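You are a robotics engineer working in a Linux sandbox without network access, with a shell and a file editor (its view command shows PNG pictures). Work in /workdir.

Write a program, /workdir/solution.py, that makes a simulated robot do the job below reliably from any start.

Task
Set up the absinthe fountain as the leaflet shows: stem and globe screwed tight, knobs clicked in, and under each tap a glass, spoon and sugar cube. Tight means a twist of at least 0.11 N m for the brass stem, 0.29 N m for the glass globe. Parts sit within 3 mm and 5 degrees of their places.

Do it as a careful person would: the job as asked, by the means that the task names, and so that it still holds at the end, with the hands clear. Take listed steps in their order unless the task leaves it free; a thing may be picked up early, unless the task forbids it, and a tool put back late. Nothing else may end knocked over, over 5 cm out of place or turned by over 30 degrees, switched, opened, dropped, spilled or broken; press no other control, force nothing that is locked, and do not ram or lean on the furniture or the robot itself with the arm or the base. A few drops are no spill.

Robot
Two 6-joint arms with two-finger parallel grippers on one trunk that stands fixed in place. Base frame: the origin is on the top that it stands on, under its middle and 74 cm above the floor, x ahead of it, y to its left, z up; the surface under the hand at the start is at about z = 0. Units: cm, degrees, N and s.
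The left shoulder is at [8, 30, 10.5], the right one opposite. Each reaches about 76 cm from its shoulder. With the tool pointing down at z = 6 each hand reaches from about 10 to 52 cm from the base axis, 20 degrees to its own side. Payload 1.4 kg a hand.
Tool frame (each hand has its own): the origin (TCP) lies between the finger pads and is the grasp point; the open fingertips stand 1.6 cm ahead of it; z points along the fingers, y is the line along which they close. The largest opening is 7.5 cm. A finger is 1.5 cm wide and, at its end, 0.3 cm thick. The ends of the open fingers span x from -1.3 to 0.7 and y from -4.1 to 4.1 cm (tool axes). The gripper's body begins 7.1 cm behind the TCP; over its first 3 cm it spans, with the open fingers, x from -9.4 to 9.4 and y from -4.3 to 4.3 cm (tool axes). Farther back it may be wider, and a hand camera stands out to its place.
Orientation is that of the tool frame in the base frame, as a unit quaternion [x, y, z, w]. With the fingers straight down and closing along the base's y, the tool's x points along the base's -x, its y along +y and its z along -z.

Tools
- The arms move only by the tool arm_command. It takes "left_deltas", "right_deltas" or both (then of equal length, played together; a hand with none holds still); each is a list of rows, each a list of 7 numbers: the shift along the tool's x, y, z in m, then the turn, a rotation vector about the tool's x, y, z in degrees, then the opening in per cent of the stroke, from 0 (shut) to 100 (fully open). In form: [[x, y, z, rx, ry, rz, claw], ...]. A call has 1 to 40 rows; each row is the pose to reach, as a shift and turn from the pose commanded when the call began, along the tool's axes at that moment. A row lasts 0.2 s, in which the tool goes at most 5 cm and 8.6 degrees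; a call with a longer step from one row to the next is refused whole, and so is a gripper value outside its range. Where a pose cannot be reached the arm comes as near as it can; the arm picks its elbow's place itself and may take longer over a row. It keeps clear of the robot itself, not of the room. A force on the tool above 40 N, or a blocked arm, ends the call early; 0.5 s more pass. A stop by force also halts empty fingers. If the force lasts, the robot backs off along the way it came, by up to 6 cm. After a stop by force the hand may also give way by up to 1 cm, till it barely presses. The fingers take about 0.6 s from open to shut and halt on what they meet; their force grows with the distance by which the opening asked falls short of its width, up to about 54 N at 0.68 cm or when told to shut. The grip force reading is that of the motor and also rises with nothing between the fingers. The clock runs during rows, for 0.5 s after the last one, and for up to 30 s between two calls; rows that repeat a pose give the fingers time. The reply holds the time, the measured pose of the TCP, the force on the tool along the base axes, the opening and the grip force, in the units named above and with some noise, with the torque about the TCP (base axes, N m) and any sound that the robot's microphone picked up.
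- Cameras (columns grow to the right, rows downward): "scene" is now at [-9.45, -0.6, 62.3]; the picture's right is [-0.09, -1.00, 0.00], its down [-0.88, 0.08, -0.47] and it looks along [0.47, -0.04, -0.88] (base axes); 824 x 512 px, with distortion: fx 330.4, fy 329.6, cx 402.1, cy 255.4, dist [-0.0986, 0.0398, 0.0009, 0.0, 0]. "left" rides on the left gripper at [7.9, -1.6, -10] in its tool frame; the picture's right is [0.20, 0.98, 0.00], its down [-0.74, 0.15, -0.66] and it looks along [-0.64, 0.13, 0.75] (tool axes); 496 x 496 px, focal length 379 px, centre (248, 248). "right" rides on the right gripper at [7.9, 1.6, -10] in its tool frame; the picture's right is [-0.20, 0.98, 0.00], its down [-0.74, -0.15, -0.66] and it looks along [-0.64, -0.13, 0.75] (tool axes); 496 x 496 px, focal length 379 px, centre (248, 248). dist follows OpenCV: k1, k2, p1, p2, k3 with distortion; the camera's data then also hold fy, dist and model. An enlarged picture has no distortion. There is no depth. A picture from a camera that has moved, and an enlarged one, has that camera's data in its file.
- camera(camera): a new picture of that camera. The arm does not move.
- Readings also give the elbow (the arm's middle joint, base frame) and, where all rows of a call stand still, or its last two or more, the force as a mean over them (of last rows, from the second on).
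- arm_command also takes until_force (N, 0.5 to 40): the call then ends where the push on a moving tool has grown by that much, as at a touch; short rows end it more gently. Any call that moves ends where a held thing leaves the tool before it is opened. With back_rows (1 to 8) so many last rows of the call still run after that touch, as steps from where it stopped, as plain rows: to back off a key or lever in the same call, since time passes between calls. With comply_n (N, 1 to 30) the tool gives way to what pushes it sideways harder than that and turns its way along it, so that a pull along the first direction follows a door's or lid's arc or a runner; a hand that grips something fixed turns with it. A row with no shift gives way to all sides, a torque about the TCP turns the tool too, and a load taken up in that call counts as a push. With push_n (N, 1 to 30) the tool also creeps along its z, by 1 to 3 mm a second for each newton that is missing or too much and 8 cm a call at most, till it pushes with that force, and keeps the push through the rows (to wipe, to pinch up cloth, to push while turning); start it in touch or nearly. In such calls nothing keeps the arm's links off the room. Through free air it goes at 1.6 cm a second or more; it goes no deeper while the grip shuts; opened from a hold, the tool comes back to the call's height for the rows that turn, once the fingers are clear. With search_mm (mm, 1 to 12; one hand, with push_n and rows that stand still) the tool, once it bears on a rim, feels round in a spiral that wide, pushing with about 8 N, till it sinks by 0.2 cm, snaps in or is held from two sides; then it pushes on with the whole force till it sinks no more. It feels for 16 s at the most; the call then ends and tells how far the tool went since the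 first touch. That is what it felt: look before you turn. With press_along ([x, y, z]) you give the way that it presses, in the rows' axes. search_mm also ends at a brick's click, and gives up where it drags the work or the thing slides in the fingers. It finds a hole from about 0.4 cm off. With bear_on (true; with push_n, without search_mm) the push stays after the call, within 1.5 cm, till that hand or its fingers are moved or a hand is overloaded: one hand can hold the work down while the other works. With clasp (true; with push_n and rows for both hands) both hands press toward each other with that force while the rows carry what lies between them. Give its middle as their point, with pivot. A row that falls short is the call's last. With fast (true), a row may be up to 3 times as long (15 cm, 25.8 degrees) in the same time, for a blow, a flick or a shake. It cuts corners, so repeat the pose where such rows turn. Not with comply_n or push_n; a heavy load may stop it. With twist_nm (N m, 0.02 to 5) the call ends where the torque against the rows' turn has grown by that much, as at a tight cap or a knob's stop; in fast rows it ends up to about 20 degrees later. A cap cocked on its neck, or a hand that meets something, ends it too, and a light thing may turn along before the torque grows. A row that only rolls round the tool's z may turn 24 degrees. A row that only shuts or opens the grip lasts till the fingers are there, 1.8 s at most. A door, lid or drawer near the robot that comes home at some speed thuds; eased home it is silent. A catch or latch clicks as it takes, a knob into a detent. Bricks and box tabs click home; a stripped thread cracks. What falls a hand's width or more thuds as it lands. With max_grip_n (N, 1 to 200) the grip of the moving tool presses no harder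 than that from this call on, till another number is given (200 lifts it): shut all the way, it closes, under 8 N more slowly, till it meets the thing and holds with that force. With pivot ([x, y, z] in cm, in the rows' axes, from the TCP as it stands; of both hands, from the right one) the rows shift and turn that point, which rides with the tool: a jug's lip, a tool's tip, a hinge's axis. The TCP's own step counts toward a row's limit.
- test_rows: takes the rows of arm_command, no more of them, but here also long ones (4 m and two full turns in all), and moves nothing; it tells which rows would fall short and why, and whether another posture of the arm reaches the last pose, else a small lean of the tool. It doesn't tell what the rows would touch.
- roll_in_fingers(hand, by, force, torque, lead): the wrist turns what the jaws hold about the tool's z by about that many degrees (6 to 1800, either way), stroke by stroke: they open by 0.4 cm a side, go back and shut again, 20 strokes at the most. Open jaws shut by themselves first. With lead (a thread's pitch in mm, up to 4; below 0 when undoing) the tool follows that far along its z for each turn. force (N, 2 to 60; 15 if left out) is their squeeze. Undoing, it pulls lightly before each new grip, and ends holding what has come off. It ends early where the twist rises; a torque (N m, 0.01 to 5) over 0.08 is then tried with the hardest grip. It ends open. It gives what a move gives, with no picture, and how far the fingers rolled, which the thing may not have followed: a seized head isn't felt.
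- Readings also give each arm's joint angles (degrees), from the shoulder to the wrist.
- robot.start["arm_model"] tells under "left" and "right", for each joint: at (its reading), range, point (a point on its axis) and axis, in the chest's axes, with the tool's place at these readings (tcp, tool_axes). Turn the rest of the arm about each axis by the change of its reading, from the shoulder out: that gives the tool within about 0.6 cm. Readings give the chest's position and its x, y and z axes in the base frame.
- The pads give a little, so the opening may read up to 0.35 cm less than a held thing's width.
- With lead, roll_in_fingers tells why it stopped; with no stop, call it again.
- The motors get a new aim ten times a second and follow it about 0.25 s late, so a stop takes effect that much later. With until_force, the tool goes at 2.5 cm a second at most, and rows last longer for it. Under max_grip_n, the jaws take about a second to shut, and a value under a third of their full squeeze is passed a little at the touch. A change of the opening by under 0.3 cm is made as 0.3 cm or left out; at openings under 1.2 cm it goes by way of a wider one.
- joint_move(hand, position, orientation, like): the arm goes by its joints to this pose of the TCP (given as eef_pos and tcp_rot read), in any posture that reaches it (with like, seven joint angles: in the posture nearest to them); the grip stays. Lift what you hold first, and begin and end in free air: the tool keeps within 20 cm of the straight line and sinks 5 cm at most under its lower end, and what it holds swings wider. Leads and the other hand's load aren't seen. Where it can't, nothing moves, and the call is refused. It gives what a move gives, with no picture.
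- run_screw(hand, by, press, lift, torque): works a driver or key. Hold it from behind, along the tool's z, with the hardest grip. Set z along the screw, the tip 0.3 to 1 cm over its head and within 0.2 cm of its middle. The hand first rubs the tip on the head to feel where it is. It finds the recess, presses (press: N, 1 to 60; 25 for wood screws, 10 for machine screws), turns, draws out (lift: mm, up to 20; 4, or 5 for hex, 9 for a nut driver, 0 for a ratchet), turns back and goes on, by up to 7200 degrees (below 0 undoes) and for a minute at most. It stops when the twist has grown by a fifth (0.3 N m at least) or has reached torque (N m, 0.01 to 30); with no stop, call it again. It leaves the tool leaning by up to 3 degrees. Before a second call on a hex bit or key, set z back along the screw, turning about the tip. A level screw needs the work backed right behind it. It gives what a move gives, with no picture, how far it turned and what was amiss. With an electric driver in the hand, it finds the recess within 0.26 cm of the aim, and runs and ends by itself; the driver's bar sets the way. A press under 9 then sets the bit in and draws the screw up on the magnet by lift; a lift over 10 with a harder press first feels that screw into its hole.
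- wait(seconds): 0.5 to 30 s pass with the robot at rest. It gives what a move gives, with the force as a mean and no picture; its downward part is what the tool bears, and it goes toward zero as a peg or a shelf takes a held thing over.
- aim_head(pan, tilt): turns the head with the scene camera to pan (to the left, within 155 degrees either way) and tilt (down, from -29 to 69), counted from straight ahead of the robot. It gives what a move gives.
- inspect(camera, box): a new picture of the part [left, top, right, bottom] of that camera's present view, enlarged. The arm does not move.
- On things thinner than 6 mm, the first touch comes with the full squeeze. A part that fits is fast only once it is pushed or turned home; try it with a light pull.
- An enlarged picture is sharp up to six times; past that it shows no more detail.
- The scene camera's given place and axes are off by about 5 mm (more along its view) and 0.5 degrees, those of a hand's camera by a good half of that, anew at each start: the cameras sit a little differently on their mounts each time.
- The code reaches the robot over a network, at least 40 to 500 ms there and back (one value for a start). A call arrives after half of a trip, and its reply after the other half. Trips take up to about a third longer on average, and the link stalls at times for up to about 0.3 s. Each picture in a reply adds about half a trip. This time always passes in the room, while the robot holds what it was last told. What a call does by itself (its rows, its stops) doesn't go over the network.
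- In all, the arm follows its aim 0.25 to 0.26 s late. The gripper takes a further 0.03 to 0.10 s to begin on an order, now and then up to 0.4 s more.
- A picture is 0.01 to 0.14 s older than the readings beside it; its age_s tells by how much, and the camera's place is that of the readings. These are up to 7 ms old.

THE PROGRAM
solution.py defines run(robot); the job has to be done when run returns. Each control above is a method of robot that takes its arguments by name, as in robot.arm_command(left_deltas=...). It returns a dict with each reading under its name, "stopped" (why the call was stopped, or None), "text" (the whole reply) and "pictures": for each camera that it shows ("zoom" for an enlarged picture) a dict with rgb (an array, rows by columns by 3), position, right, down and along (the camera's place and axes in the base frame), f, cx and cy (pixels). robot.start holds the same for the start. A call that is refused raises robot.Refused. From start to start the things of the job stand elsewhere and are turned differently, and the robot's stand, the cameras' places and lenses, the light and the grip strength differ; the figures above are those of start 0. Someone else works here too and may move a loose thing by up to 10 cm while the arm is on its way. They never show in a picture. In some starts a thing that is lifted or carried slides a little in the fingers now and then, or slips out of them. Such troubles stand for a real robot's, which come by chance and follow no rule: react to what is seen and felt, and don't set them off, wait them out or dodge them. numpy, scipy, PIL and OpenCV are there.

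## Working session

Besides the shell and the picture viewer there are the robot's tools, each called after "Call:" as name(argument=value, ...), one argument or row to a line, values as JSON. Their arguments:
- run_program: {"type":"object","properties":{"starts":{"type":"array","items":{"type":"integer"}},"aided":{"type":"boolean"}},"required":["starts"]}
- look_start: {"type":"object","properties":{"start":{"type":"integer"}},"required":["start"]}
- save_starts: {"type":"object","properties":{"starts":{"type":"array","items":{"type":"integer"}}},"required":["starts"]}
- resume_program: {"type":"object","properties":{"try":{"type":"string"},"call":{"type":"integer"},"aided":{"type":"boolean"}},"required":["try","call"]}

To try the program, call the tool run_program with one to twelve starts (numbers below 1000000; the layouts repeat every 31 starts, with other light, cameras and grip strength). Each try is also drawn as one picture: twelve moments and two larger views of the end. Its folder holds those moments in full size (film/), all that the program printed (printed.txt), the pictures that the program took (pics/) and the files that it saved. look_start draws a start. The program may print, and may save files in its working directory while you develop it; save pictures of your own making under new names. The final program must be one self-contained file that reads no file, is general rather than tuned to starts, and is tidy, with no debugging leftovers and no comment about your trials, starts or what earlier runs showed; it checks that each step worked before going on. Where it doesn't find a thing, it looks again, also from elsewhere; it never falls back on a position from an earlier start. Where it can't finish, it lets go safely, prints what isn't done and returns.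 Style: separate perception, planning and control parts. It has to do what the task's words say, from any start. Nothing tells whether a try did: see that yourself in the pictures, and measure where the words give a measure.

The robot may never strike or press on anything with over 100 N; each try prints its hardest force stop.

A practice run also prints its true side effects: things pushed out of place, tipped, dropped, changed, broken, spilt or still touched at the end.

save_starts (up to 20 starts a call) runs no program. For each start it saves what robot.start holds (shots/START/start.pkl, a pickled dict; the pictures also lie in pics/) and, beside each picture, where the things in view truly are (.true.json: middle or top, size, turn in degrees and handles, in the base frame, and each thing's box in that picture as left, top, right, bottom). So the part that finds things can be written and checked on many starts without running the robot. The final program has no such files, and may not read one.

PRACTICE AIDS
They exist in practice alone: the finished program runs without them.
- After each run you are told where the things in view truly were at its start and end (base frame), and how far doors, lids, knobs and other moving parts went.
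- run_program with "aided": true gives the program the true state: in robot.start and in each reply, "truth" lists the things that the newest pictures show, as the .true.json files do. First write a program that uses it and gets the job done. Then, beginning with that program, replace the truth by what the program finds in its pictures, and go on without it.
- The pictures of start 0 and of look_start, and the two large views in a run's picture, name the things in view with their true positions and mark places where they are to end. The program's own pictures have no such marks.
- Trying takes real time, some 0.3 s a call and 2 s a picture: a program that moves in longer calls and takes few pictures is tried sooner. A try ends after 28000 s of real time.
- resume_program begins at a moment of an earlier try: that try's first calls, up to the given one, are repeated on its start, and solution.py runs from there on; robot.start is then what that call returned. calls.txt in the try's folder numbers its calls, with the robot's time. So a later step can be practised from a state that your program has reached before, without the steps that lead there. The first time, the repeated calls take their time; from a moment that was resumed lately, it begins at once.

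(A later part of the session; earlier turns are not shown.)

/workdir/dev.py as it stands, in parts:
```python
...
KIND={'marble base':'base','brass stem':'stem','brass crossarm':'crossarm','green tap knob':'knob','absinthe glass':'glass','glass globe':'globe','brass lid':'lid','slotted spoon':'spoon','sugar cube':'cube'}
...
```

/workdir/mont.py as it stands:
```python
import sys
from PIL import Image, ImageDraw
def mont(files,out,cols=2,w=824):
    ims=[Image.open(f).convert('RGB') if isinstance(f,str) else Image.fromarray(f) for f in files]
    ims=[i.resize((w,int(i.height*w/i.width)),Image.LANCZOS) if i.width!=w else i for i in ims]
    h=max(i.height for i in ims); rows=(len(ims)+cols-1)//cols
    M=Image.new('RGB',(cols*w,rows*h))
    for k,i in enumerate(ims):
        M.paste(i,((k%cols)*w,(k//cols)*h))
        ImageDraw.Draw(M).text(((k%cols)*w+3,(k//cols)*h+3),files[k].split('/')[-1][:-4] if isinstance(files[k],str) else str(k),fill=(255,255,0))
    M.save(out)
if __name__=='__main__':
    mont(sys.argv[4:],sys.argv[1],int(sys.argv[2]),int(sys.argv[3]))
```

Call:
run_program(
  starts=[1,2,3,4,6,7,8],
  aided=true,
)

```text
start 1: the program ran to its end; ended at 27 s after 41 calls; force stops 0; side effects: none; picture: runs/010_start1/film.png
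truly, at the start (base frame, cm): marble base middle [24.0, -1.8, 2.6], turned 86.0 degrees; brass crossarm middle [16.8, -46.3, 1.5], turned 73.0 degrees; brass lid middle [39.5, 26.2, 1.9], turned -124.0 degrees; absinthe glass middle [51.4, 30.7, 5.0], turned -65.0 degrees; slotted spoon middle [40.8, -18.9, 1.7], turned -15.0 degrees; sugar cube middle [37.0, 0.3, 1.2], turned -67.0 degrees; absinthe glass middle [13.7, 19.5, 5.0], turned -170.0 degrees; slotted spoon middle [46.4, -20.4, 1.7], turned -15.0 degrees; sugar cube middle [39.0, -3.6, 1.2], turned -57.0 degrees; brass stem middle [38.4, -41.0, 1.5], turned -150.0 degrees; green tap knob middle [12.4, -9.3, 0.9], turned -140.0 degrees; green tap knob middle [27.9, -34.6, 0.9], turned -75.0 degrees; glass globe middle [46.0, 13.5, 5.6], turned 14.0 degrees; small wooden block middle [40.5, -31.5, 1.0], turned 0.0 degrees; spoon rest middle [43.9, -18.4, 0.8], turned -105.0 degrees; pick block middle [33.5, 51.0, 1.3], turned 0.0 degrees
truly, at the end (base frame, cm): marble base middle [24.0, -1.8, 2.6], turned 86.0 degrees; brass lid middle [39.5, 26.2, 1.9], turned -124.0 degrees; absinthe glass middle [51.4, 30.7, 5.0], turned -65.0 degrees; slotted spoon middle [40.8, -18.9, 1.7], turned -15.0 degrees; sugar cube middle [37.0, 0.3, 1.2], turned -67.0 degrees; absinthe glass middle [13.7, 19.5, 5.0], turned -170.0 degrees; sugar cube middle [39.0, -3.6, 1.2], turned -57.0 degrees; glass globe middle [46.0, 13.5, 5.6], turned 14.0 degrees
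/workdir/runs/010_start1 True 2

start 2: the program ran to its end; ended at 39 s after 41 calls; force stops 0; side effects: none; picture: runs/010_start2/film.png
truly, at the start (base frame, cm): marble base middle [31.5, 11.7, 2.6], turned -94.0 degrees; brass crossarm middle [26.8, -20.5, 1.5], turned -92.0 degrees; brass lid middle [35.5, 32.8, 1.9], turned -38.0 degrees; absinthe glass middle [22.8, 35.2, 5.0], turned 62.0 degrees; slotted spoon middle [43.6, -1.0, 1.7], turned 5.0 degrees; sugar cube middle [47.0, 18.0, 1.2], turned -87.0 degrees; absinthe glass middle [13.4, 50.7, 5.0], turned -136.0 degrees; slotted spoon middle [49.3, -0.5, 1.7], turned 5.0 degrees; sugar cube middle [47.6, 13.7, 1.2], turned -77.0 degrees; brass stem middle [14.5, 1.1, 1.5], turned -97.0 degrees; green tap knob middle [33.9, -31.6, 0.9], turned -76.0 degrees; green tap knob middle [17.5, 14.3, 0.9], turned -77.0 degrees; glass globe middle [48.4, 46.1, 5.6], turned 120.0 degrees; sugar dish middle [47.3, 15.8, 0.4], turned -82.0 degrees; small wooden block middle [40.5, -11.5, 1.0], turned 0.0 degrees; fountain leaflet middle [64.5, 10.8, 13.3], turned -89.0 degrees
truly, at the end (base frame, cm): marble base middle [31.5, 11.7, 2.6], turned -94.0 degrees; brass crossarm middle [26.8, -20.5, 1.5], turned -92.0 degrees; brass lid middle [35.5, 32.8, 1.9], turned -38.0 degrees; absinthe glass middle [22.8, 35.2, 5.0], turned 62.0 degrees; slotted spoon middle [43.6, -1.0, 1.7], turned 5.0 degrees; sugar cube middle [47.0, 18.0, 1.2], turned -87.0 degrees; absinthe glass middle [13.4, 50.7, 5.0], turned -136.0 degrees; slotted spoon middle [49.3, -0.5, 1.7], turned 5.0 degrees; sugar cube middle [47.6, 13.7, 1.2], turned -77.0 degrees; brass stem middle [14.5, 1.1, 1.5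], turned -97.0 degrees; green tap knob middle [17.5, 14.3, 0.9], turned -77.0 degrees; glass globe middle [48.4, 46.1, 5.6], turned 120.0 degrees
/workdir/runs/010_start2 True 2

start 3: the program ran to its end; ended at 22 s after 41 calls; force stops 0; side effects: none; picture: runs/010_start3/film.png
truly, at the start (base frame, cm): marble base middle [32.7, -6.1, 2.6], turned -89.0 degrees; brass crossarm middle [34.8, -46.6, 1.5], turned 7.0 degrees; brass lid middle [36.7, 31.8, 1.9], turned 31.0 degrees; absinthe glass middle [25.1, 15.1, 5.0], turned 17.0 degrees; slotted spoon middle [42.9, -18.2, 1.7], turned 5.0 degrees; sugar cube middle [44.8, -0.2, 1.2], turned -83.0 degrees; absinthe glass middle [25.8, 34.2, 5.0], turned 7.0 degrees; slotted spoon middle [48.7, -17.7, 1.7], turned 5.0 degrees; sugar cube middle [45.8, -4.5, 1.2], turned -73.0 degrees; brass stem middle [22.6, -20.9, 1.5], turned 87.0 degrees; green tap knob middle [15.5, -10.3, 0.9], turned -121.0 degrees; green tap knob middle [26.3, -35.9, 0.9], turned -55.0 degrees; glass globe middle [45.7, 15.4, 5.6], turned 15.0 degrees; small wooden block middle [40.5, -31.5, 1.0], turned 0.0 degrees; spoon rest middle [45.7, -16.6, 0.8], turned -85.0 degrees; pick block middle [33.5, 51.0, 1.3], turned 0.0 degrees
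truly, at the end (base frame, cm): marble base middle [32.7, -6.1, 2.6], turned -89.0 degrees; brass lid middle [36.7, 31.8, 1.9], turned 31.0 degrees; absinthe glass middle [25.1, 15.1, 5.0], turned 17.0 degrees; slotted spoon middle [42.9, -18.2, 1.7], turned 5.0 degrees; sugar cube middle [44.8, -0.2, 1.2], turned -83.0 degrees; absinthe glass middle [25.8, 34.2, 5.0], turned 7.0 degrees; slotted spoon middle [48.7, -17.7, 1.7], turned 5.0 degrees; sugar cube middle [45.8, -4.5, 1.2], turned -73.0 degrees; brass stem middle [22.6, -20.9, 1.5], turned 87.0 degrees; green tap knob middle [15.5, -10.3, 0.9], turned -121.0 degrees; glass globe middle [45.7, 15.4, 5.6], turned 15.0 degrees; small wooden block middle [40.5, -31.5, 1.0], turned 0.0 degrees
/workdir/runs/010_start3 True 2

start 4: the program ran to its end; ended at 31 s after 41 calls; force stops 0; side effects: none; picture: runs/010_start4/film.png
truly, at the start (base frame, cm): marble base middle [20.1, -7.5, 2.6], turned 108.0 degrees; brass crossarm middle [40.7, -51.2, 1.5], turned 34.0 degrees; brass lid middle [20.8, 29.0, 1.9], turned 180.0 degrees; absinthe glass middle [18.7, 18.3, 5.0], turned 47.0 degrees; slotted spoon middle [44.6, -21.0, 1.7], turned -6.0 degrees; sugar cube middle [37.2, 3.7, 1.2], turned -110.0 degrees; absinthe glass middle [31.8, 17.4, 5.0], turned -47.0 degrees; slotted spoon middle [50.3, -21.7, 1.7], turned -6.0 degrees; sugar cube middle [36.0, -0.6, 1.2], turned -100.0 degrees; brass stem middle [22.8, -33.8, 1.5], turned -27.0 degrees; green tap knob middle [25.9, -26.3, 0.9], turned -82.0 degrees; green tap knob middle [34.5, -10.2, 0.9], turned -144.0 degrees; glass globe middle [47.5, 21.1, 5.6], turned -19.0 degrees; small wooden block middle [40.5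, -31.5, 1.0], turned 0.0 degrees; spoon rest middle [47.6, -20.0, 0.8], turned -96.0 degrees; pick block middle [33.5, 51.0, 1.3], turned 0.0 degrees
truly, at the end (base frame, cm): marble base middle [20.1, -7.5, 2.6], turned 108.0 degrees; brass lid middle [20.8, 29.0, 1.9], turned 180.0 degrees; absinthe glass middle [18.7, 18.3, 5.0], turned 47.0 degrees; slotted spoon middle [44.6, -21.0, 1.7], turned -6.0 degrees; sugar cube middle [37.2, 3.7, 1.2], turned -110.0 degrees; absinthe glass middle [31.8, 17.4, 5.0], turned -47.0 degrees; slotted spoon middle [50.3, -21.7, 1.7], turned -6.0 degrees; sugar cube middle [36.0, -0.6, 1.2], turned -100.0 degrees; green tap knob middle [34.5, -10.2, 0.9], turned -144.0 degrees; glass globe middle [47.5, 21.1, 5.6], turned -19.0 degrees
/workdir/runs/010_start4 True 2

start 6: the program ran to its end; ended at 36 s after 41 calls; force stops 0; side effects: none; picture: runs/010_start6/film.png
truly, at the start (base frame, cm): marble base middle [29.9, 18.0, 2.6], turned -94.0 degrees; brass crossarm middle [52.6, -12.8, 1.5], turned -164.0 degrees; brass lid middle [29.4, 61.1, 1.9], turned -78.0 degrees; absinthe glass middle [12.2, 17.8, 5.0], turned 169.0 degrees; slotted spoon middle [44.1, 10.3, 1.7], turned -7.0 degrees; sugar cube middle [43.4, 37.4, 1.2], turned -90.0 degrees; absinthe glass middle [23.5, 49.1, 5.0], turned -62.0 degrees; slotted spoon middle [49.8, 9.6, 1.7], turned -7.0 degrees; sugar cube middle [43.8, 33.1, 1.2], turned -80.0 degrees; brass stem middle [18.1, -5.4, 1.5], turned 19.0 degrees; green tap knob middle [30.6, -0.9, 0.9], turned -108.0 degrees; green tap knob middle [34.3, -8.1, 0.9], turned -40.0 degrees; sugar dish middle [43.6, 35.2, 0.4], turned -85.0 degrees; spoon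 rest middle [47.1, 11.3, 0.8], turned -97.0 degrees; fountain leaflet middle [63.6, 22.0, 13.3], turned -90.0 degrees; small wooden block middle [40.5, -1.5, 1.0], turned 0.0 degrees
truly, at the end (base frame, cm): marble base middle [29.9, 18.0, 2.6], turned -94.0 degrees; brass crossarm middle [52.6, -12.8, 1.5], turned -164.0 degrees; absinthe glass middle [12.2, 17.8, 5.0], turned 169.0 degrees; slotted spoon middle [44.1, 10.3, 1.7], turned -7.0 degrees; sugar cube middle [43.4, 37.4, 1.2], turned -90.0 degrees; absinthe glass middle [23.5, 49.1, 5.0], turned -62.0 degrees; slotted spoon middle [49.8, 9.6, 1.7], turned -7.0 degrees; sugar cube middle [43.8, 33.1, 1.2], turned -80.0 degrees; brass stem middle [18.1, -5.4, 1.5], turned 19.0 degrees; green tap knob middle [30.6, -0.9, 0.9], turned -108.0 degrees; green tap knob middle [34.3, -8.1, 0.9], turned -40.0 degrees; glass globe middle [44.7, 57.4, 5.6], turned 30.0 degrees
/workdir/runs/010_start6 True 2

start 7: the program ran to its end; ended at 25 s after 41 calls; force stops 0; side effects: none; picture: runs/010_start7/film.png
truly, at the start (base frame, cm): marble base middle [32.6, -18.8, 2.6], turned -90.0 degrees; brass crossarm middle [31.0, -55.5, 1.5], turned -168.0 degrees; brass lid middle [33.5, 19.5, 1.9], turned 158.0 degrees; absinthe glass middle [21.1, 0.3, 5.0], turned 22.0 degrees; slotted spoon middle [42.9, -26.9, 1.7], turned -11.0 degrees; sugar cube middle [44.8, -4.7, 1.2], turned -82.0 degrees; absinthe glass middle [20.6, 16.6, 5.0], turned -95.0 degrees; slotted spoon middle [48.6, -27.9, 1.7], turned -11.0 degrees; sugar cube middle [45.8, -8.9, 1.2], turned -72.0 degrees; green tap knob middle [14.7, -20.3, 0.9], turned -130.0 degrees; green tap knob middle [21.3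, -30.0, 0.9], turned 19.0 degrees; glass globe middle [38.9, 8.5, 5.6], turned 178.0 degrees; spoon rest middle [46.0, -26.1, 0.8], turned -101.0 degrees; cocktail pick middle [37.5, 41.0, 6.9], turned 90.0 degrees; cocktail pick middle [41.5, 41.0, 6.9], turned 90.0 degrees; cocktail pick middle [33.5, 41.0, 6.9], turned 90.0 degrees
truly, at the end (base frame, cm): marble base middle [32.6, -18.8, 2.6], turned -90.0 degrees; brass lid middle [33.5, 19.5, 1.9], turned 158.0 degrees; absinthe glass middle [21.1, 0.3, 5.0], turned 22.0 degrees; slotted spoon middle [42.9, -26.9, 1.7], turned -11.0 degrees; sugar cube middle [44.8, -4.7, 1.2], turned -82.0 degrees; absinthe glass middle [20.6, 16.6, 5.0], turned -95.0 degrees; slotted spoon middle [48.6, -27.9, 1.7], turned -11.0 degrees; sugar cube middle [45.8, -8.9, 1.2], turned -72.0 degrees; glass globe middle [38.9, 8.5, 5.6], turned 178.0 degrees; cocktail pick middle [29.5, 41.0, 6.9], turned 90.0 degrees; cocktail pick middle [33.5, 41.0, 6.9], turned 90.0 degrees; cocktail pick middle [25.5, 41.0, 6.9], turned 90.0 degrees; cocktail pick middle [37.5, 41.0, 6.9], turned 90.0 degrees
/workdir/runs/010_start7 True 2

start 8: the program ran to its end; ended at 30 s after 41 calls; force stops 0; side effects: none; picture: runs/010_start8/film.png
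truly, at the start (base frame, cm): marble base middle [32.7, 11.1, 2.6], turned -89.0 degrees; brass crossarm middle [42.3, -26.2, 1.5], turned 78.0 degrees; brass lid middle [28.5, 56.0, 1.9], turned -22.0 degrees; absinthe glass middle [19.7, 12.6, 5.0], turned -107.0 degrees; slotted spoon middle [43.1, 1.6, 1.7], turned 0.0 degrees; sugar cube middle [47.2, 22.1, 1.2], turned -88.0 degrees; absinthe glass middle [19.5, 44.7, 5.0], turned -75.0 degrees; slotted spoon middle [48.9, 1.6, 1.7], turned 0.0 degrees; sugar cube middle [47.7, 17.7, 1.2], turned -78.0 degrees; brass stem middle [15.6, -2.5, 1.5], turned 60.0 degrees; green tap knob middle [23.8, -12.0, 0.9], turned -147.0 degrees; green tap knob middle [42.3, 11.5, 0.9], turned -156.0 degrees; glass globe middle [34.5, 39.5, 5.6], turned -32.0 degrees; sugar dish middle [47.5, 19.9, 0.4], turned -83.0 degrees; small wooden block middle [40.5, -11.5, 1.0], turned 0.0 degrees; spoon rest middle [46.0, 2.9, 0.8], turned -90.0 degrees
truly, at the end (base frame, cm): marble base middle [32.7, 11.1, 2.6], turned -89.0 degrees; brass crossarm middle [42.3, -26.2, 1.5], turned 78.0 degrees; absinthe glass middle [19.7, 12.6, 5.0], turned -107.0 degrees; slotted spoon middle [43.1, 1.6, 1.7], turned 0.0 degrees; sugar cube middle [47.2, 22.1, 1.2], turned -88.0 degrees; absinthe glass middle [19.5, 44.7, 5.0], turned -75.0 degrees; slotted spoon middle [48.9, 1.6, 1.7], turned 0.0 degrees; sugar cube middle [47.7, 17.7, 1.2], turned -78.0 degrees; brass stem middle [15.6, -2.5, 1.5], turned 60.0 degrees; green tap knob middle [23.8, -12.0, 0.9], turned -147.0 degrees; green tap knob middle [42.3, 11.5, 0.9], turned -156.0 degrees; glass globe middle [34.5, 39.5, 5.6], turned -32.0 degrees
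/workdir/runs/010_start8 True 2
```

Call:
run_program(
  starts=[9,10,11,12,13,14,15],
  aided=true,
)

```text
start 9: the program ran to its end; ended at 39 s after 41 calls; force stops 0; side effects: none; picture: runs/011_start9/film.png
truly, at the start (base frame, cm): marble base middle [15.4, 2.3, 2.6], turned -88.0 degrees; brass crossarm middle [44.8, -38.4, 1.5], turned 88.0 degrees; brass lid middle [40.4, 37.1, 1.9], turned -64.0 degrees; absinthe glass middle [27.6, -0.1, 5.0], turned -155.0 degrees; slotted spoon middle [41.4, -9.5, 1.7], turned 22.0 degrees; sugar cube middle [47.6, 15.5, 1.2], turned -97.0 degrees; absinthe glass middle [15.0, 22.0, 5.0], turned 74.0 degrees; slotted spoon middle [46.8, -7.4, 1.7], turned 22.0 degrees; sugar cube middle [47.5, 11.1, 1.2], turned -87.0 degrees; brass stem middle [28.7, -11.3, 1.5], turned -136.0 degrees; green tap knob middle [29.4, -31.8, 0.9], turned -61.0 degrees; green tap knob middle [22.1, -25.3, 0.9], turned -95.0 degrees; glass globe middle [32.6, 12.7, 5.6], turned -29.0 degrees; small wooden block middle [40.5, -21.5, 1.0], turned 0.0 degrees; sugar dish middle [47.6, 13.3, 0.4], turned -92.0 degrees; spoon rest middle [43.6, -7.2, 0.8], turned -68.0 degrees
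truly, at the end (base frame, cm): marble base middle [15.4, 2.3, 2.6], turned -88.0 degrees; brass lid middle [40.4, 37.1, 1.9], turned -64.0 degrees; absinthe glass middle [27.6, -0.1, 5.0], turned -155.0 degrees; slotted spoon middle [41.4, -9.5, 1.7], turned 22.0 degrees; sugar cube middle [47.6, 15.5, 1.2], turned -97.0 degrees; absinthe glass middle [15.0, 22.0, 5.0], turned 74.0 degrees; slotted spoon middle [46.8, -7.4, 1.7], turned 22.0 degrees; sugar cube middle [47.5, 11.1, 1.2], turned -87.0 degrees; brass stem middle [28.7, -11.3, 1.5], turned -136.0 degrees; glass globe middle [32.6, 12.7, 5.6], turned -29.0 degrees; small wooden block middle [40.5, -21.5, 1.0], turned 0.0 degrees
/workdir/runs/011_start9 True 2

start 10: the program ran to its end; ended at 33 s after 41 calls; force stops 0; side effects: none; picture: runs/011_start10/film.png
truly, at the start (base frame, cm): marble base middle [32.1, 2.1, 2.6], turned -85.0 degrees; brass crossarm middle [47.0, -32.7, 1.5], turned 170.0 degrees; brass lid middle [43.5, 20.7, 1.9], turned 91.0 degrees; absinthe glass middle [24.0, 23.9, 5.0], turned 120.0 degrees; slotted spoon middle [43.3, -10.0, 1.7], turned -1.0 degrees; sugar cube middle [47.6, 10.6, 1.2], turned -93.0 degrees; absinthe glass middle [10.1, 7.9, 5.0], turned -110.0 degrees; slotted spoon middle [49.1, -10.1, 1.7], turned -1.0 degrees; sugar cube middle [47.7, 6.2, 1.2], turned -83.0 degrees; brass stem middle [15.1, -12.8, 1.5], turned -98.0 degrees; green tap knob middle [29.6, -29.3, 0.9], turned 84.0 degrees; green tap knob middle [25.3, -17.6, 0.9], turned 167.0 degrees; glass globe middle [25.1, 36.0, 5.6], turned 16.0 degrees; small wooden block middle [40.5, -21.5, 1.0], turned 0.0 degrees; spoon rest middle [46.2, -8.7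, 0.8], turned -91.0 degrees; sugar dish middle [47.6, 8.4, 0.4], turned -88.0 degrees
truly, at the end (base frame, cm): marble base middle [32.1, 2.1, 2.6], turned -85.0 degrees; brass crossarm middle [47.0, -32.7, 1.5], turned 170.0 degrees; brass lid middle [43.5, 20.7, 1.9], turned 91.0 degrees; absinthe glass middle [24.0, 23.9, 5.0], turned 120.0 degrees; slotted spoon middle [43.3, -10.0, 1.7], turned -1.0 degrees; sugar cube middle [47.6, 10.6, 1.2], turned -93.0 degrees; absinthe glass middle [10.1, 7.9, 5.0], turned -110.0 degrees; slotted spoon middle [49.1, -10.1, 1.7], turned -1.0 degrees; sugar cube middle [47.7, 6.2, 1.2], turned -83.0 degrees; brass stem middle [15.1, -12.8, 1.5], turned -98.0 degrees; green tap knob middle [29.6, -29.3, 0.9], turned 84.0 degrees; green tap knob middle [25.3, -17.6, 0.9], turned 167.0 degrees; glass globe middle [25.1, 36.0, 5.6], turned 16.0 degrees
/workdir/runs/011_start10 True 2

start 11: the program ran to its end; ended at 26 s after 41 calls; force stops 0; side effects: none; picture: runs/011_start11/film.png
truly, at the start (base frame, cm): marble base middle [23.2, -50.1, 2.6], turned 0.0 degrees; brass crossarm middle [12.1, -72.8, 1.5], turned 146.0 degrees; brass lid middle [53.3, -18.5, 1.9], turned 2.0 degrees; absinthe glass middle [28.3, -8.3, 5.0], turned -173.0 degrees; sugar cube middle [41.4, -29.5, 1.2], turned -63.0 degrees; absinthe glass middle [21.3, -34.8, 5.0], turned -119.0 degrees; slotted spoon middle [49.5, -57.5, 1.7], turned 1.0 degrees; sugar cube middle [43.7, -33.2, 1.2], turned -53.0 degrees; brass stem middle [31.9, -65.3, 1.5], turned 175.0 degrees; green tap knob middle [23.8, -90.4, 0.9], turned 73.0 degrees; green tap knob middle [13.8, -61.0, 0.9], turned -143.0 degrees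; glass globe middle [26.3, -19.4, 5.6], turned -164.0 degrees; sugar dish middle [42.6, -31.4, 0.4], turned -58.0 degrees; black stand middle [29.5, 35.0, 1.6], turned -90.0 degrees; cocktail pick middle [41.5, 11.0, 6.9], turned 90.0 degrees; cocktail pick middle [37.5, 11.0, 6.9], turned 90.0 degrees
truly, at the end (base frame, cm): brass lid middle [53.3, -18.5, 1.9], turned 2.0 degrees; absinthe glass middle [28.3, -8.3, 5.0], turned -173.0 degrees; glass globe middle [26.3, -19.4, 5.6], turned -164.0 degrees; black stand middle [29.5, 35.0, 1.6], turned -90.0 degrees; cocktail pick middle [33.5, 11.0, 6.9], turned 90.0 degrees; cocktail pick middle [29.5, 11.0, 6.9], turned 90.0 degrees; cocktail pick middle [37.5, 11.0, 6.9], turned 90.0 degrees
/workdir/runs/011_start11 True 2

start 12: the program ran to its end; ended at 37 s after 41 calls; force stops 0; side effects: none; picture: runs/011_start12/film.png
truly, at the start (base frame, cm): marble base middle [22.7, -4.4, 2.6], turned 177.0 degrees; brass crossarm middle [31.5, -44.8, 1.5], turned -156.0 degrees; brass lid middle [37.5, 10.1, 1.9], turned 93.0 degrees; absinthe glass middle [47.6, 22.2, 5.0], turned -94.0 degrees; slotted spoon middle [42.6, -18.8, 1.7], turned -10.0 degrees; sugar cube middle [43.4, 1.6, 1.2], turned -102.0 degrees; absinthe glass middle [22.2, 15.1, 5.0], turned -151.0 degrees; slotted spoon middle [48.3, -19.8, 1.7], turned -10.0 degrees; sugar cube middle [42.9, -2.8, 1.2], turned -92.0 degrees; brass stem middle [20.1, -17.3, 1.5], turned 143.0 degrees; green tap knob middle [32.1, -24.1, 0.9], turned -112.0 degrees; green tap knob middle [32.1, -17.9, 0.9], turned -13.0 degrees; glass globe middle [24.6, 27.8, 5.6], turned 10.0 degrees; small wooden block middle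 [40.5, -31.5, 1.0], turned 0.0 degrees; spoon rest middle [45.7, -18.0, 0.8], turned -100.0 degrees; pick block middle [33.5, 51.0, 1.3], turned 0.0 degrees
truly, at the end (base frame, cm): marble base middle [22.7, -4.4, 2.6], turned 177.0 degrees; brass lid middle [37.5, 10.1, 1.9], turned 93.0 degrees; absinthe glass middle [47.6, 22.2, 5.0], turned -94.0 degrees; slotted spoon middle [42.6, -18.8, 1.7], turned -10.0 degrees; sugar cube middle [43.4, 1.6, 1.2], turned -102.0 degrees; absinthe glass middle [22.2, 15.1, 5.0], turned -151.0 degrees; slotted spoon middle [48.3, -19.8, 1.7], turned -10.0 degrees; sugar cube middle [42.9, -2.8, 1.2], turned -92.0 degrees; brass stem middle [20.1, -17.3, 1.5], turned 143.0 degrees; green tap knob middle [32.1, -24.1, 0.9], turned -112.0 degrees; green tap knob middle [32.1, -17.9, 0.9], turned -13.0 degrees; glass globe middle [24.6, 27.8, 5.6], turned 10.0 degrees; small wooden block middle [40.5, -31.5, 1.0], turned 0.0 degrees; spoon rest middle [45.7, -18.0, 0.8], turned -100.0 degrees
/workdir/runs/011_start12 True 2

start 13: the program ran to its end; ended at 29 s after 41 calls; force stops 0; side effects: none; picture: runs/011_start13/film.png
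truly, at the start (base frame, cm): marble base middle [18.7, 21.2, 2.6], turned -92.0 degrees; brass crossarm middle [40.4, -21.2, 1.5], turned 78.0 degrees; brass lid middle [55.6, 51.7, 1.9], turned -41.0 degrees; absinthe glass middle [34.5, 41.1, 5.0], turned 32.0 degrees; slotted spoon middle [42.1, 12.9, 1.7], turned -2.0 degrees; sugar cube middle [38.7, 29.5, 1.2], turned -79.0 degrees; absinthe glass middle [18.8, 46.7, 5.0], turned 114.0 degrees; slotted spoon middle [47.9, 12.7, 1.7], turned -2.0 degrees; sugar cube middle [39.9, 25.2, 1.2], turned -69.0 degrees; brass stem middle [29.9, -2.7, 1.5], turned 102.0 degrees; green tap knob middle [11.7, 3.5, 0.9], turned -78.0 degrees; green tap knob middle [30.3, 27.7, 0.9], turned 154.0 degrees; glass globe middle [24.8, 59.6, 5.6], turned -114.0 degrees; sugar dish middle [39.3, 27.4, 0.4], turned -74.0 degrees; spoon rest middle [45.1, 14.1, 0.8], turned -92.0 degrees; fountain leaflet middle [63.8, 24.1, 13.3], turned -92.0 degrees
truly, at the end (base frame, cm): marble base middle [18.7, 21.2, 2.6], turned -92.0 degrees; brass crossarm middle [40.4, -21.2, 1.5], turned 78.0 degrees; brass lid middle [55.6, 51.7, 1.9], turned -41.0 degrees; absinthe glass middle [34.5, 41.1, 5.0], turned 32.0 degrees; slotted spoon middle [42.1, 12.9, 1.7], turned -2.0 degrees; sugar cube middle [38.7, 29.5, 1.2], turned -79.0 degrees; absinthe glass middle [18.8, 46.7, 5.0], turned 114.0 degrees; slotted spoon middle [47.9, 12.7, 1.7], turned -2.0 degrees; sugar cube middle [39.9, 25.2, 1.2], turned -69.0 degrees; brass stem middle [29.9, -2.7, 1.5], turned 102.0 degrees; green tap knob middle [11.7, 3.5, 0.9], turned -78.0 degrees; green tap knob middle [30.3, 27.7, 0.9], turned 154.0 degrees
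/workdir/runs/011_start13 True 2

start 14: the program ran to its end; ended at 28 s after 41 calls; force stops 0; side effects: none; picture: runs/011_start14/film.png
truly, at the start (base frame, cm): marble base middle [33.5, 4.1, 2.6], turned -91.0 degrees; brass crossarm middle [34.0, -27.8, 1.5], turned 174.0 degrees; brass lid middle [14.8, 14.4, 1.9], turned -39.0 degrees; absinthe glass middle [30.0, 24.5, 5.0], turned 116.0 degrees; slotted spoon middle [44.2, -6.2, 1.7], turned 3.0 degrees; sugar cube middle [47.9, 14.8, 1.2], turned -94.0 degrees; slotted spoon middle [50.0, -5.9, 1.7], turned 3.0 degrees; sugar cube middle [48.0, 10.4, 1.2], turned -84.0 degrees; brass stem middle [14.2, 0.2, 1.5], turned -109.0 degrees; green tap knob middle [53.9, -23.2, 0.9], turned 47.0 degrees; glass globe middle [40.6, 26.7, 5.6], turned 85.0 degrees; small wooden block middle [40.5, -21.5, 1.0], turned 0.0 degrees; sugar dish middle [48.0, 12.6, 0.4], turned -89.0 degrees; spoon rest middle [47.0, -4.7, 0.8], turned -87.0 degrees; cocktail pick middle [33.5, 61.0, 6.9], turned 90.0 degrees; pick block middle [33.5, 61.0, 1.3], turned 0.0 degrees
truly, at the end (base frame, cm): marble base middle [33.5, 4.1, 2.6], turned -91.0 degrees; brass lid middle [14.8, 14.4, 1.9], turned -39.0 degrees; absinthe glass middle [30.0, 24.5, 5.0], turned 116.0 degrees; slotted spoon middle [44.2, -6.2, 1.7], turned 3.0 degrees; sugar cube middle [47.9, 14.8, 1.2], turned -94.0 degrees; absinthe glass middle [19.6, 39.5, 5.0], turned -111.0 degrees; slotted spoon middle [50.0, -5.9, 1.7], turned 3.0 degrees; sugar cube middle [48.0, 10.4, 1.2], turned -84.0 degrees; brass stem middle [14.2, 0.2, 1.5], turned -109.0 degrees; glass globe middle [40.6, 26.7, 5.6], turned 85.0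 degrees
/workdir/runs/011_start14 True 2

start 15: the program ran to its end; ended at 24 s after 41 calls; force stops 0; side effects: none; picture: runs/011_start15/film.png
truly, at the start (base frame, cm): marble base middle [31.8, -10.1, 2.6], turned -90.0 degrees; brass crossarm middle [19.0, -47.5, 1.5], turned 125.0 degrees; brass lid middle [19.5, 24.0, 1.9], turned -152.0 degrees; absinthe glass middle [33.9, 38.5, 5.0], turned -70.0 degrees; slotted spoon middle [42.4, -15.7, 1.7], turned 7.0 degrees; sugar cube middle [46.0, 6.9, 1.2], turned -95.0 degrees; absinthe glass middle [12.3, 0.7, 5.0], turned -62.0 degrees; slotted spoon middle [48.1, -14.9, 1.7], turned 7.0 degrees; sugar cube middle [46.0, 2.5, 1.2], turned -85.0 degrees; brass stem middle [17.6, -15.2, 1.5], turned 59.0 degrees; green tap knob middle [38.5, -44.9, 0.9], turned -1.0 degrees; green tap knob middle [23.5, -30.5, 0.9], turned -157.0 degrees; glass globe middle [36.0, 19.4, 5.6], turned -164.0 degrees; small wooden block middle [40.5, -31.5, 1.0], turned 0.0 degrees; spoon rest middle [45.1, -14.0, 0.8], turned -83.0 degrees; pick block middle [33.5, 51.0, 1.3], turned 0.0 degrees
truly, at the end (base frame, cm): marble base middle [31.8, -10.1, 2.6], turned -90.0 degrees; brass lid middle [19.5, 24.0, 1.9], turned -152.0 degrees; absinthe glass middle [33.9, 38.5, 5.0], turned -70.0 degrees; slotted spoon middle [42.4, -15.7, 1.7], turned 7.0 degrees; sugar cube middle [46.0, 6.9, 1.2], turned -95.0 degrees; absinthe glass middle [12.3, 0.7, 5.0], turned -62.0 degrees; slotted spoon middle [48.1, -14.9, 1.7], turned 7.0 degrees; sugar cube middle [46.0, 2.5, 1.2], turned -85.0 degrees; brass stem middle [17.6, -15.2, 1.5], turned 59.0 degrees; glass globe middle [36.0, 19.4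, 5.6], turned -164.0 degrees
/workdir/runs/011_start15 True 2
```

```bash
cd /workdir; mkdir -p data; for s in $(seq 0 15); do mv runs/0{09,10,11}_start$s/out.pkl data/survey$s.pkl 2>/dev/null; done; rm -rf runs/0{09,10,11}_start*/pics; df -h /workdir | tail -1; python - <<'E'
from dev import *
import collections
ims=[]
for s in range(16):
    truth,out,last,hp=pickle.load(open(f'data/survey{s}.pkl','rb'))
    c=collections.Counter(t['name'] for t in truth)
    miss=[k for k in KIND if c[k]<(2 if KIND[k] in('knob','glass','spoon','cube') else 1)]
    print(s,miss,hp,[(t['name'],*t['centre'][:2],t['yaw']) for t in truth if 'leaflet' in t['name']],round(out[0][2]['f']))
    if s in (0,11): ims+=[cv2.imdecode(o[2]['rgb'],1) for o in out[::-1]]
print({(t['name'],tuple(t['size'])) for s in range(16) for t in pickle.load(open(f'data/survey{s}.pkl','rb'))[0] if t['name'] not in KIND})
mont(ims,'pics/a.png',3,600)
E
```

```text
/dev/vda        252G  2.2G   79G   3% /Traceback (most recent call last):
  File "<stdin>", line 5, in <module>
FileNotFoundError: [Errno 2] No such file or directory: 'data/survey0.pkl'
```

```bash
cd /workdir; for s in $(seq 0 15); do for r in 009 010 011; do [ -f runs/${r}_start$s/out.pkl ] && mv runs/${r}_start$s/out.pkl data/survey$s.pkl; done; done; ls data | wc -l; python - <<'E'
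from dev import *
import collections
ims=[]
for s in range(16):
    truth,out,last,hp=pickle.load(open(f'data/survey{s}.pkl','rb'))
    c=collections.Counter(t['name'] for t in truth)
    miss=[k for k in KIND if c[k]<(2 if KIND[k] in('knob','glass','spoon','cube') else 1)]
    print(s,miss,hp,[(t['name'],*t['centre'][:2],t['yaw']) for t in truth if 'leaflet' in t['name']],round(out[0][2]['f']))
    if s in (0,11): ims+=[cv2.imdecode(o[2]['rgb'],1) for o in out[::-1]]
print({(t['name'],tuple(t['size'])) for s in range(16) for t in pickle.load(open(f'data/survey{s}.pkl','rb'))[0] if t['name'] not in KIND})
mont(ims,'pics/a.png',3,600)
E
```

```text
16
0 [] [-5.2, 62.1] [] 313
1 [] [-16.8, 58.4] [] 420
2 [] [18.0, 51.4] [('fountain leaflet', 64.5, 10.8, -89.0)] 427
3 [] [-9.1, 56.8] [] 351
4 [] [-17.8, 54.7] [] 360
5 [] [15.6, 53.1] [('fountain leaflet', 62.8, 18.3, -89.0)] 357
6 [] [16.3, 59.7] [('fountain leaflet', 63.6, 22.0, -90.0)] 428
7 [] [-28.6, 58.3] [] 343
8 [] [12.1, 58.9] [] 400
9 [] [-7.9, 54.2] [] 345
10 [] [18.7, 54.9] [] 317
11 [] [-43.1, 54.6] [] 386
12 [] [-8.7, 59.3] [] 322
13 [] [20.6, 57.5] [('fountain leaflet', 63.8, 24.1, -92.0)] 415
14 [] [10.3, 53.4] [] 427
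15 [] [-3.6, 55.5] [] 325
{('pick block', (20.0, 4.5, 2.6)), ('sugar dish', (10.0, 7.0, 0.8)), ('spoon rest', (8.8, 9.6, 1.6)), ('black stand', (27.0, 7.0, 3.2)), ('cocktail pick', (1.5, 1.5, 12.2)), ('small wooden block', (10.0, 3.6, 2.0)), ('fountain leaflet', (42.0, 19.3, 26.5))}
```

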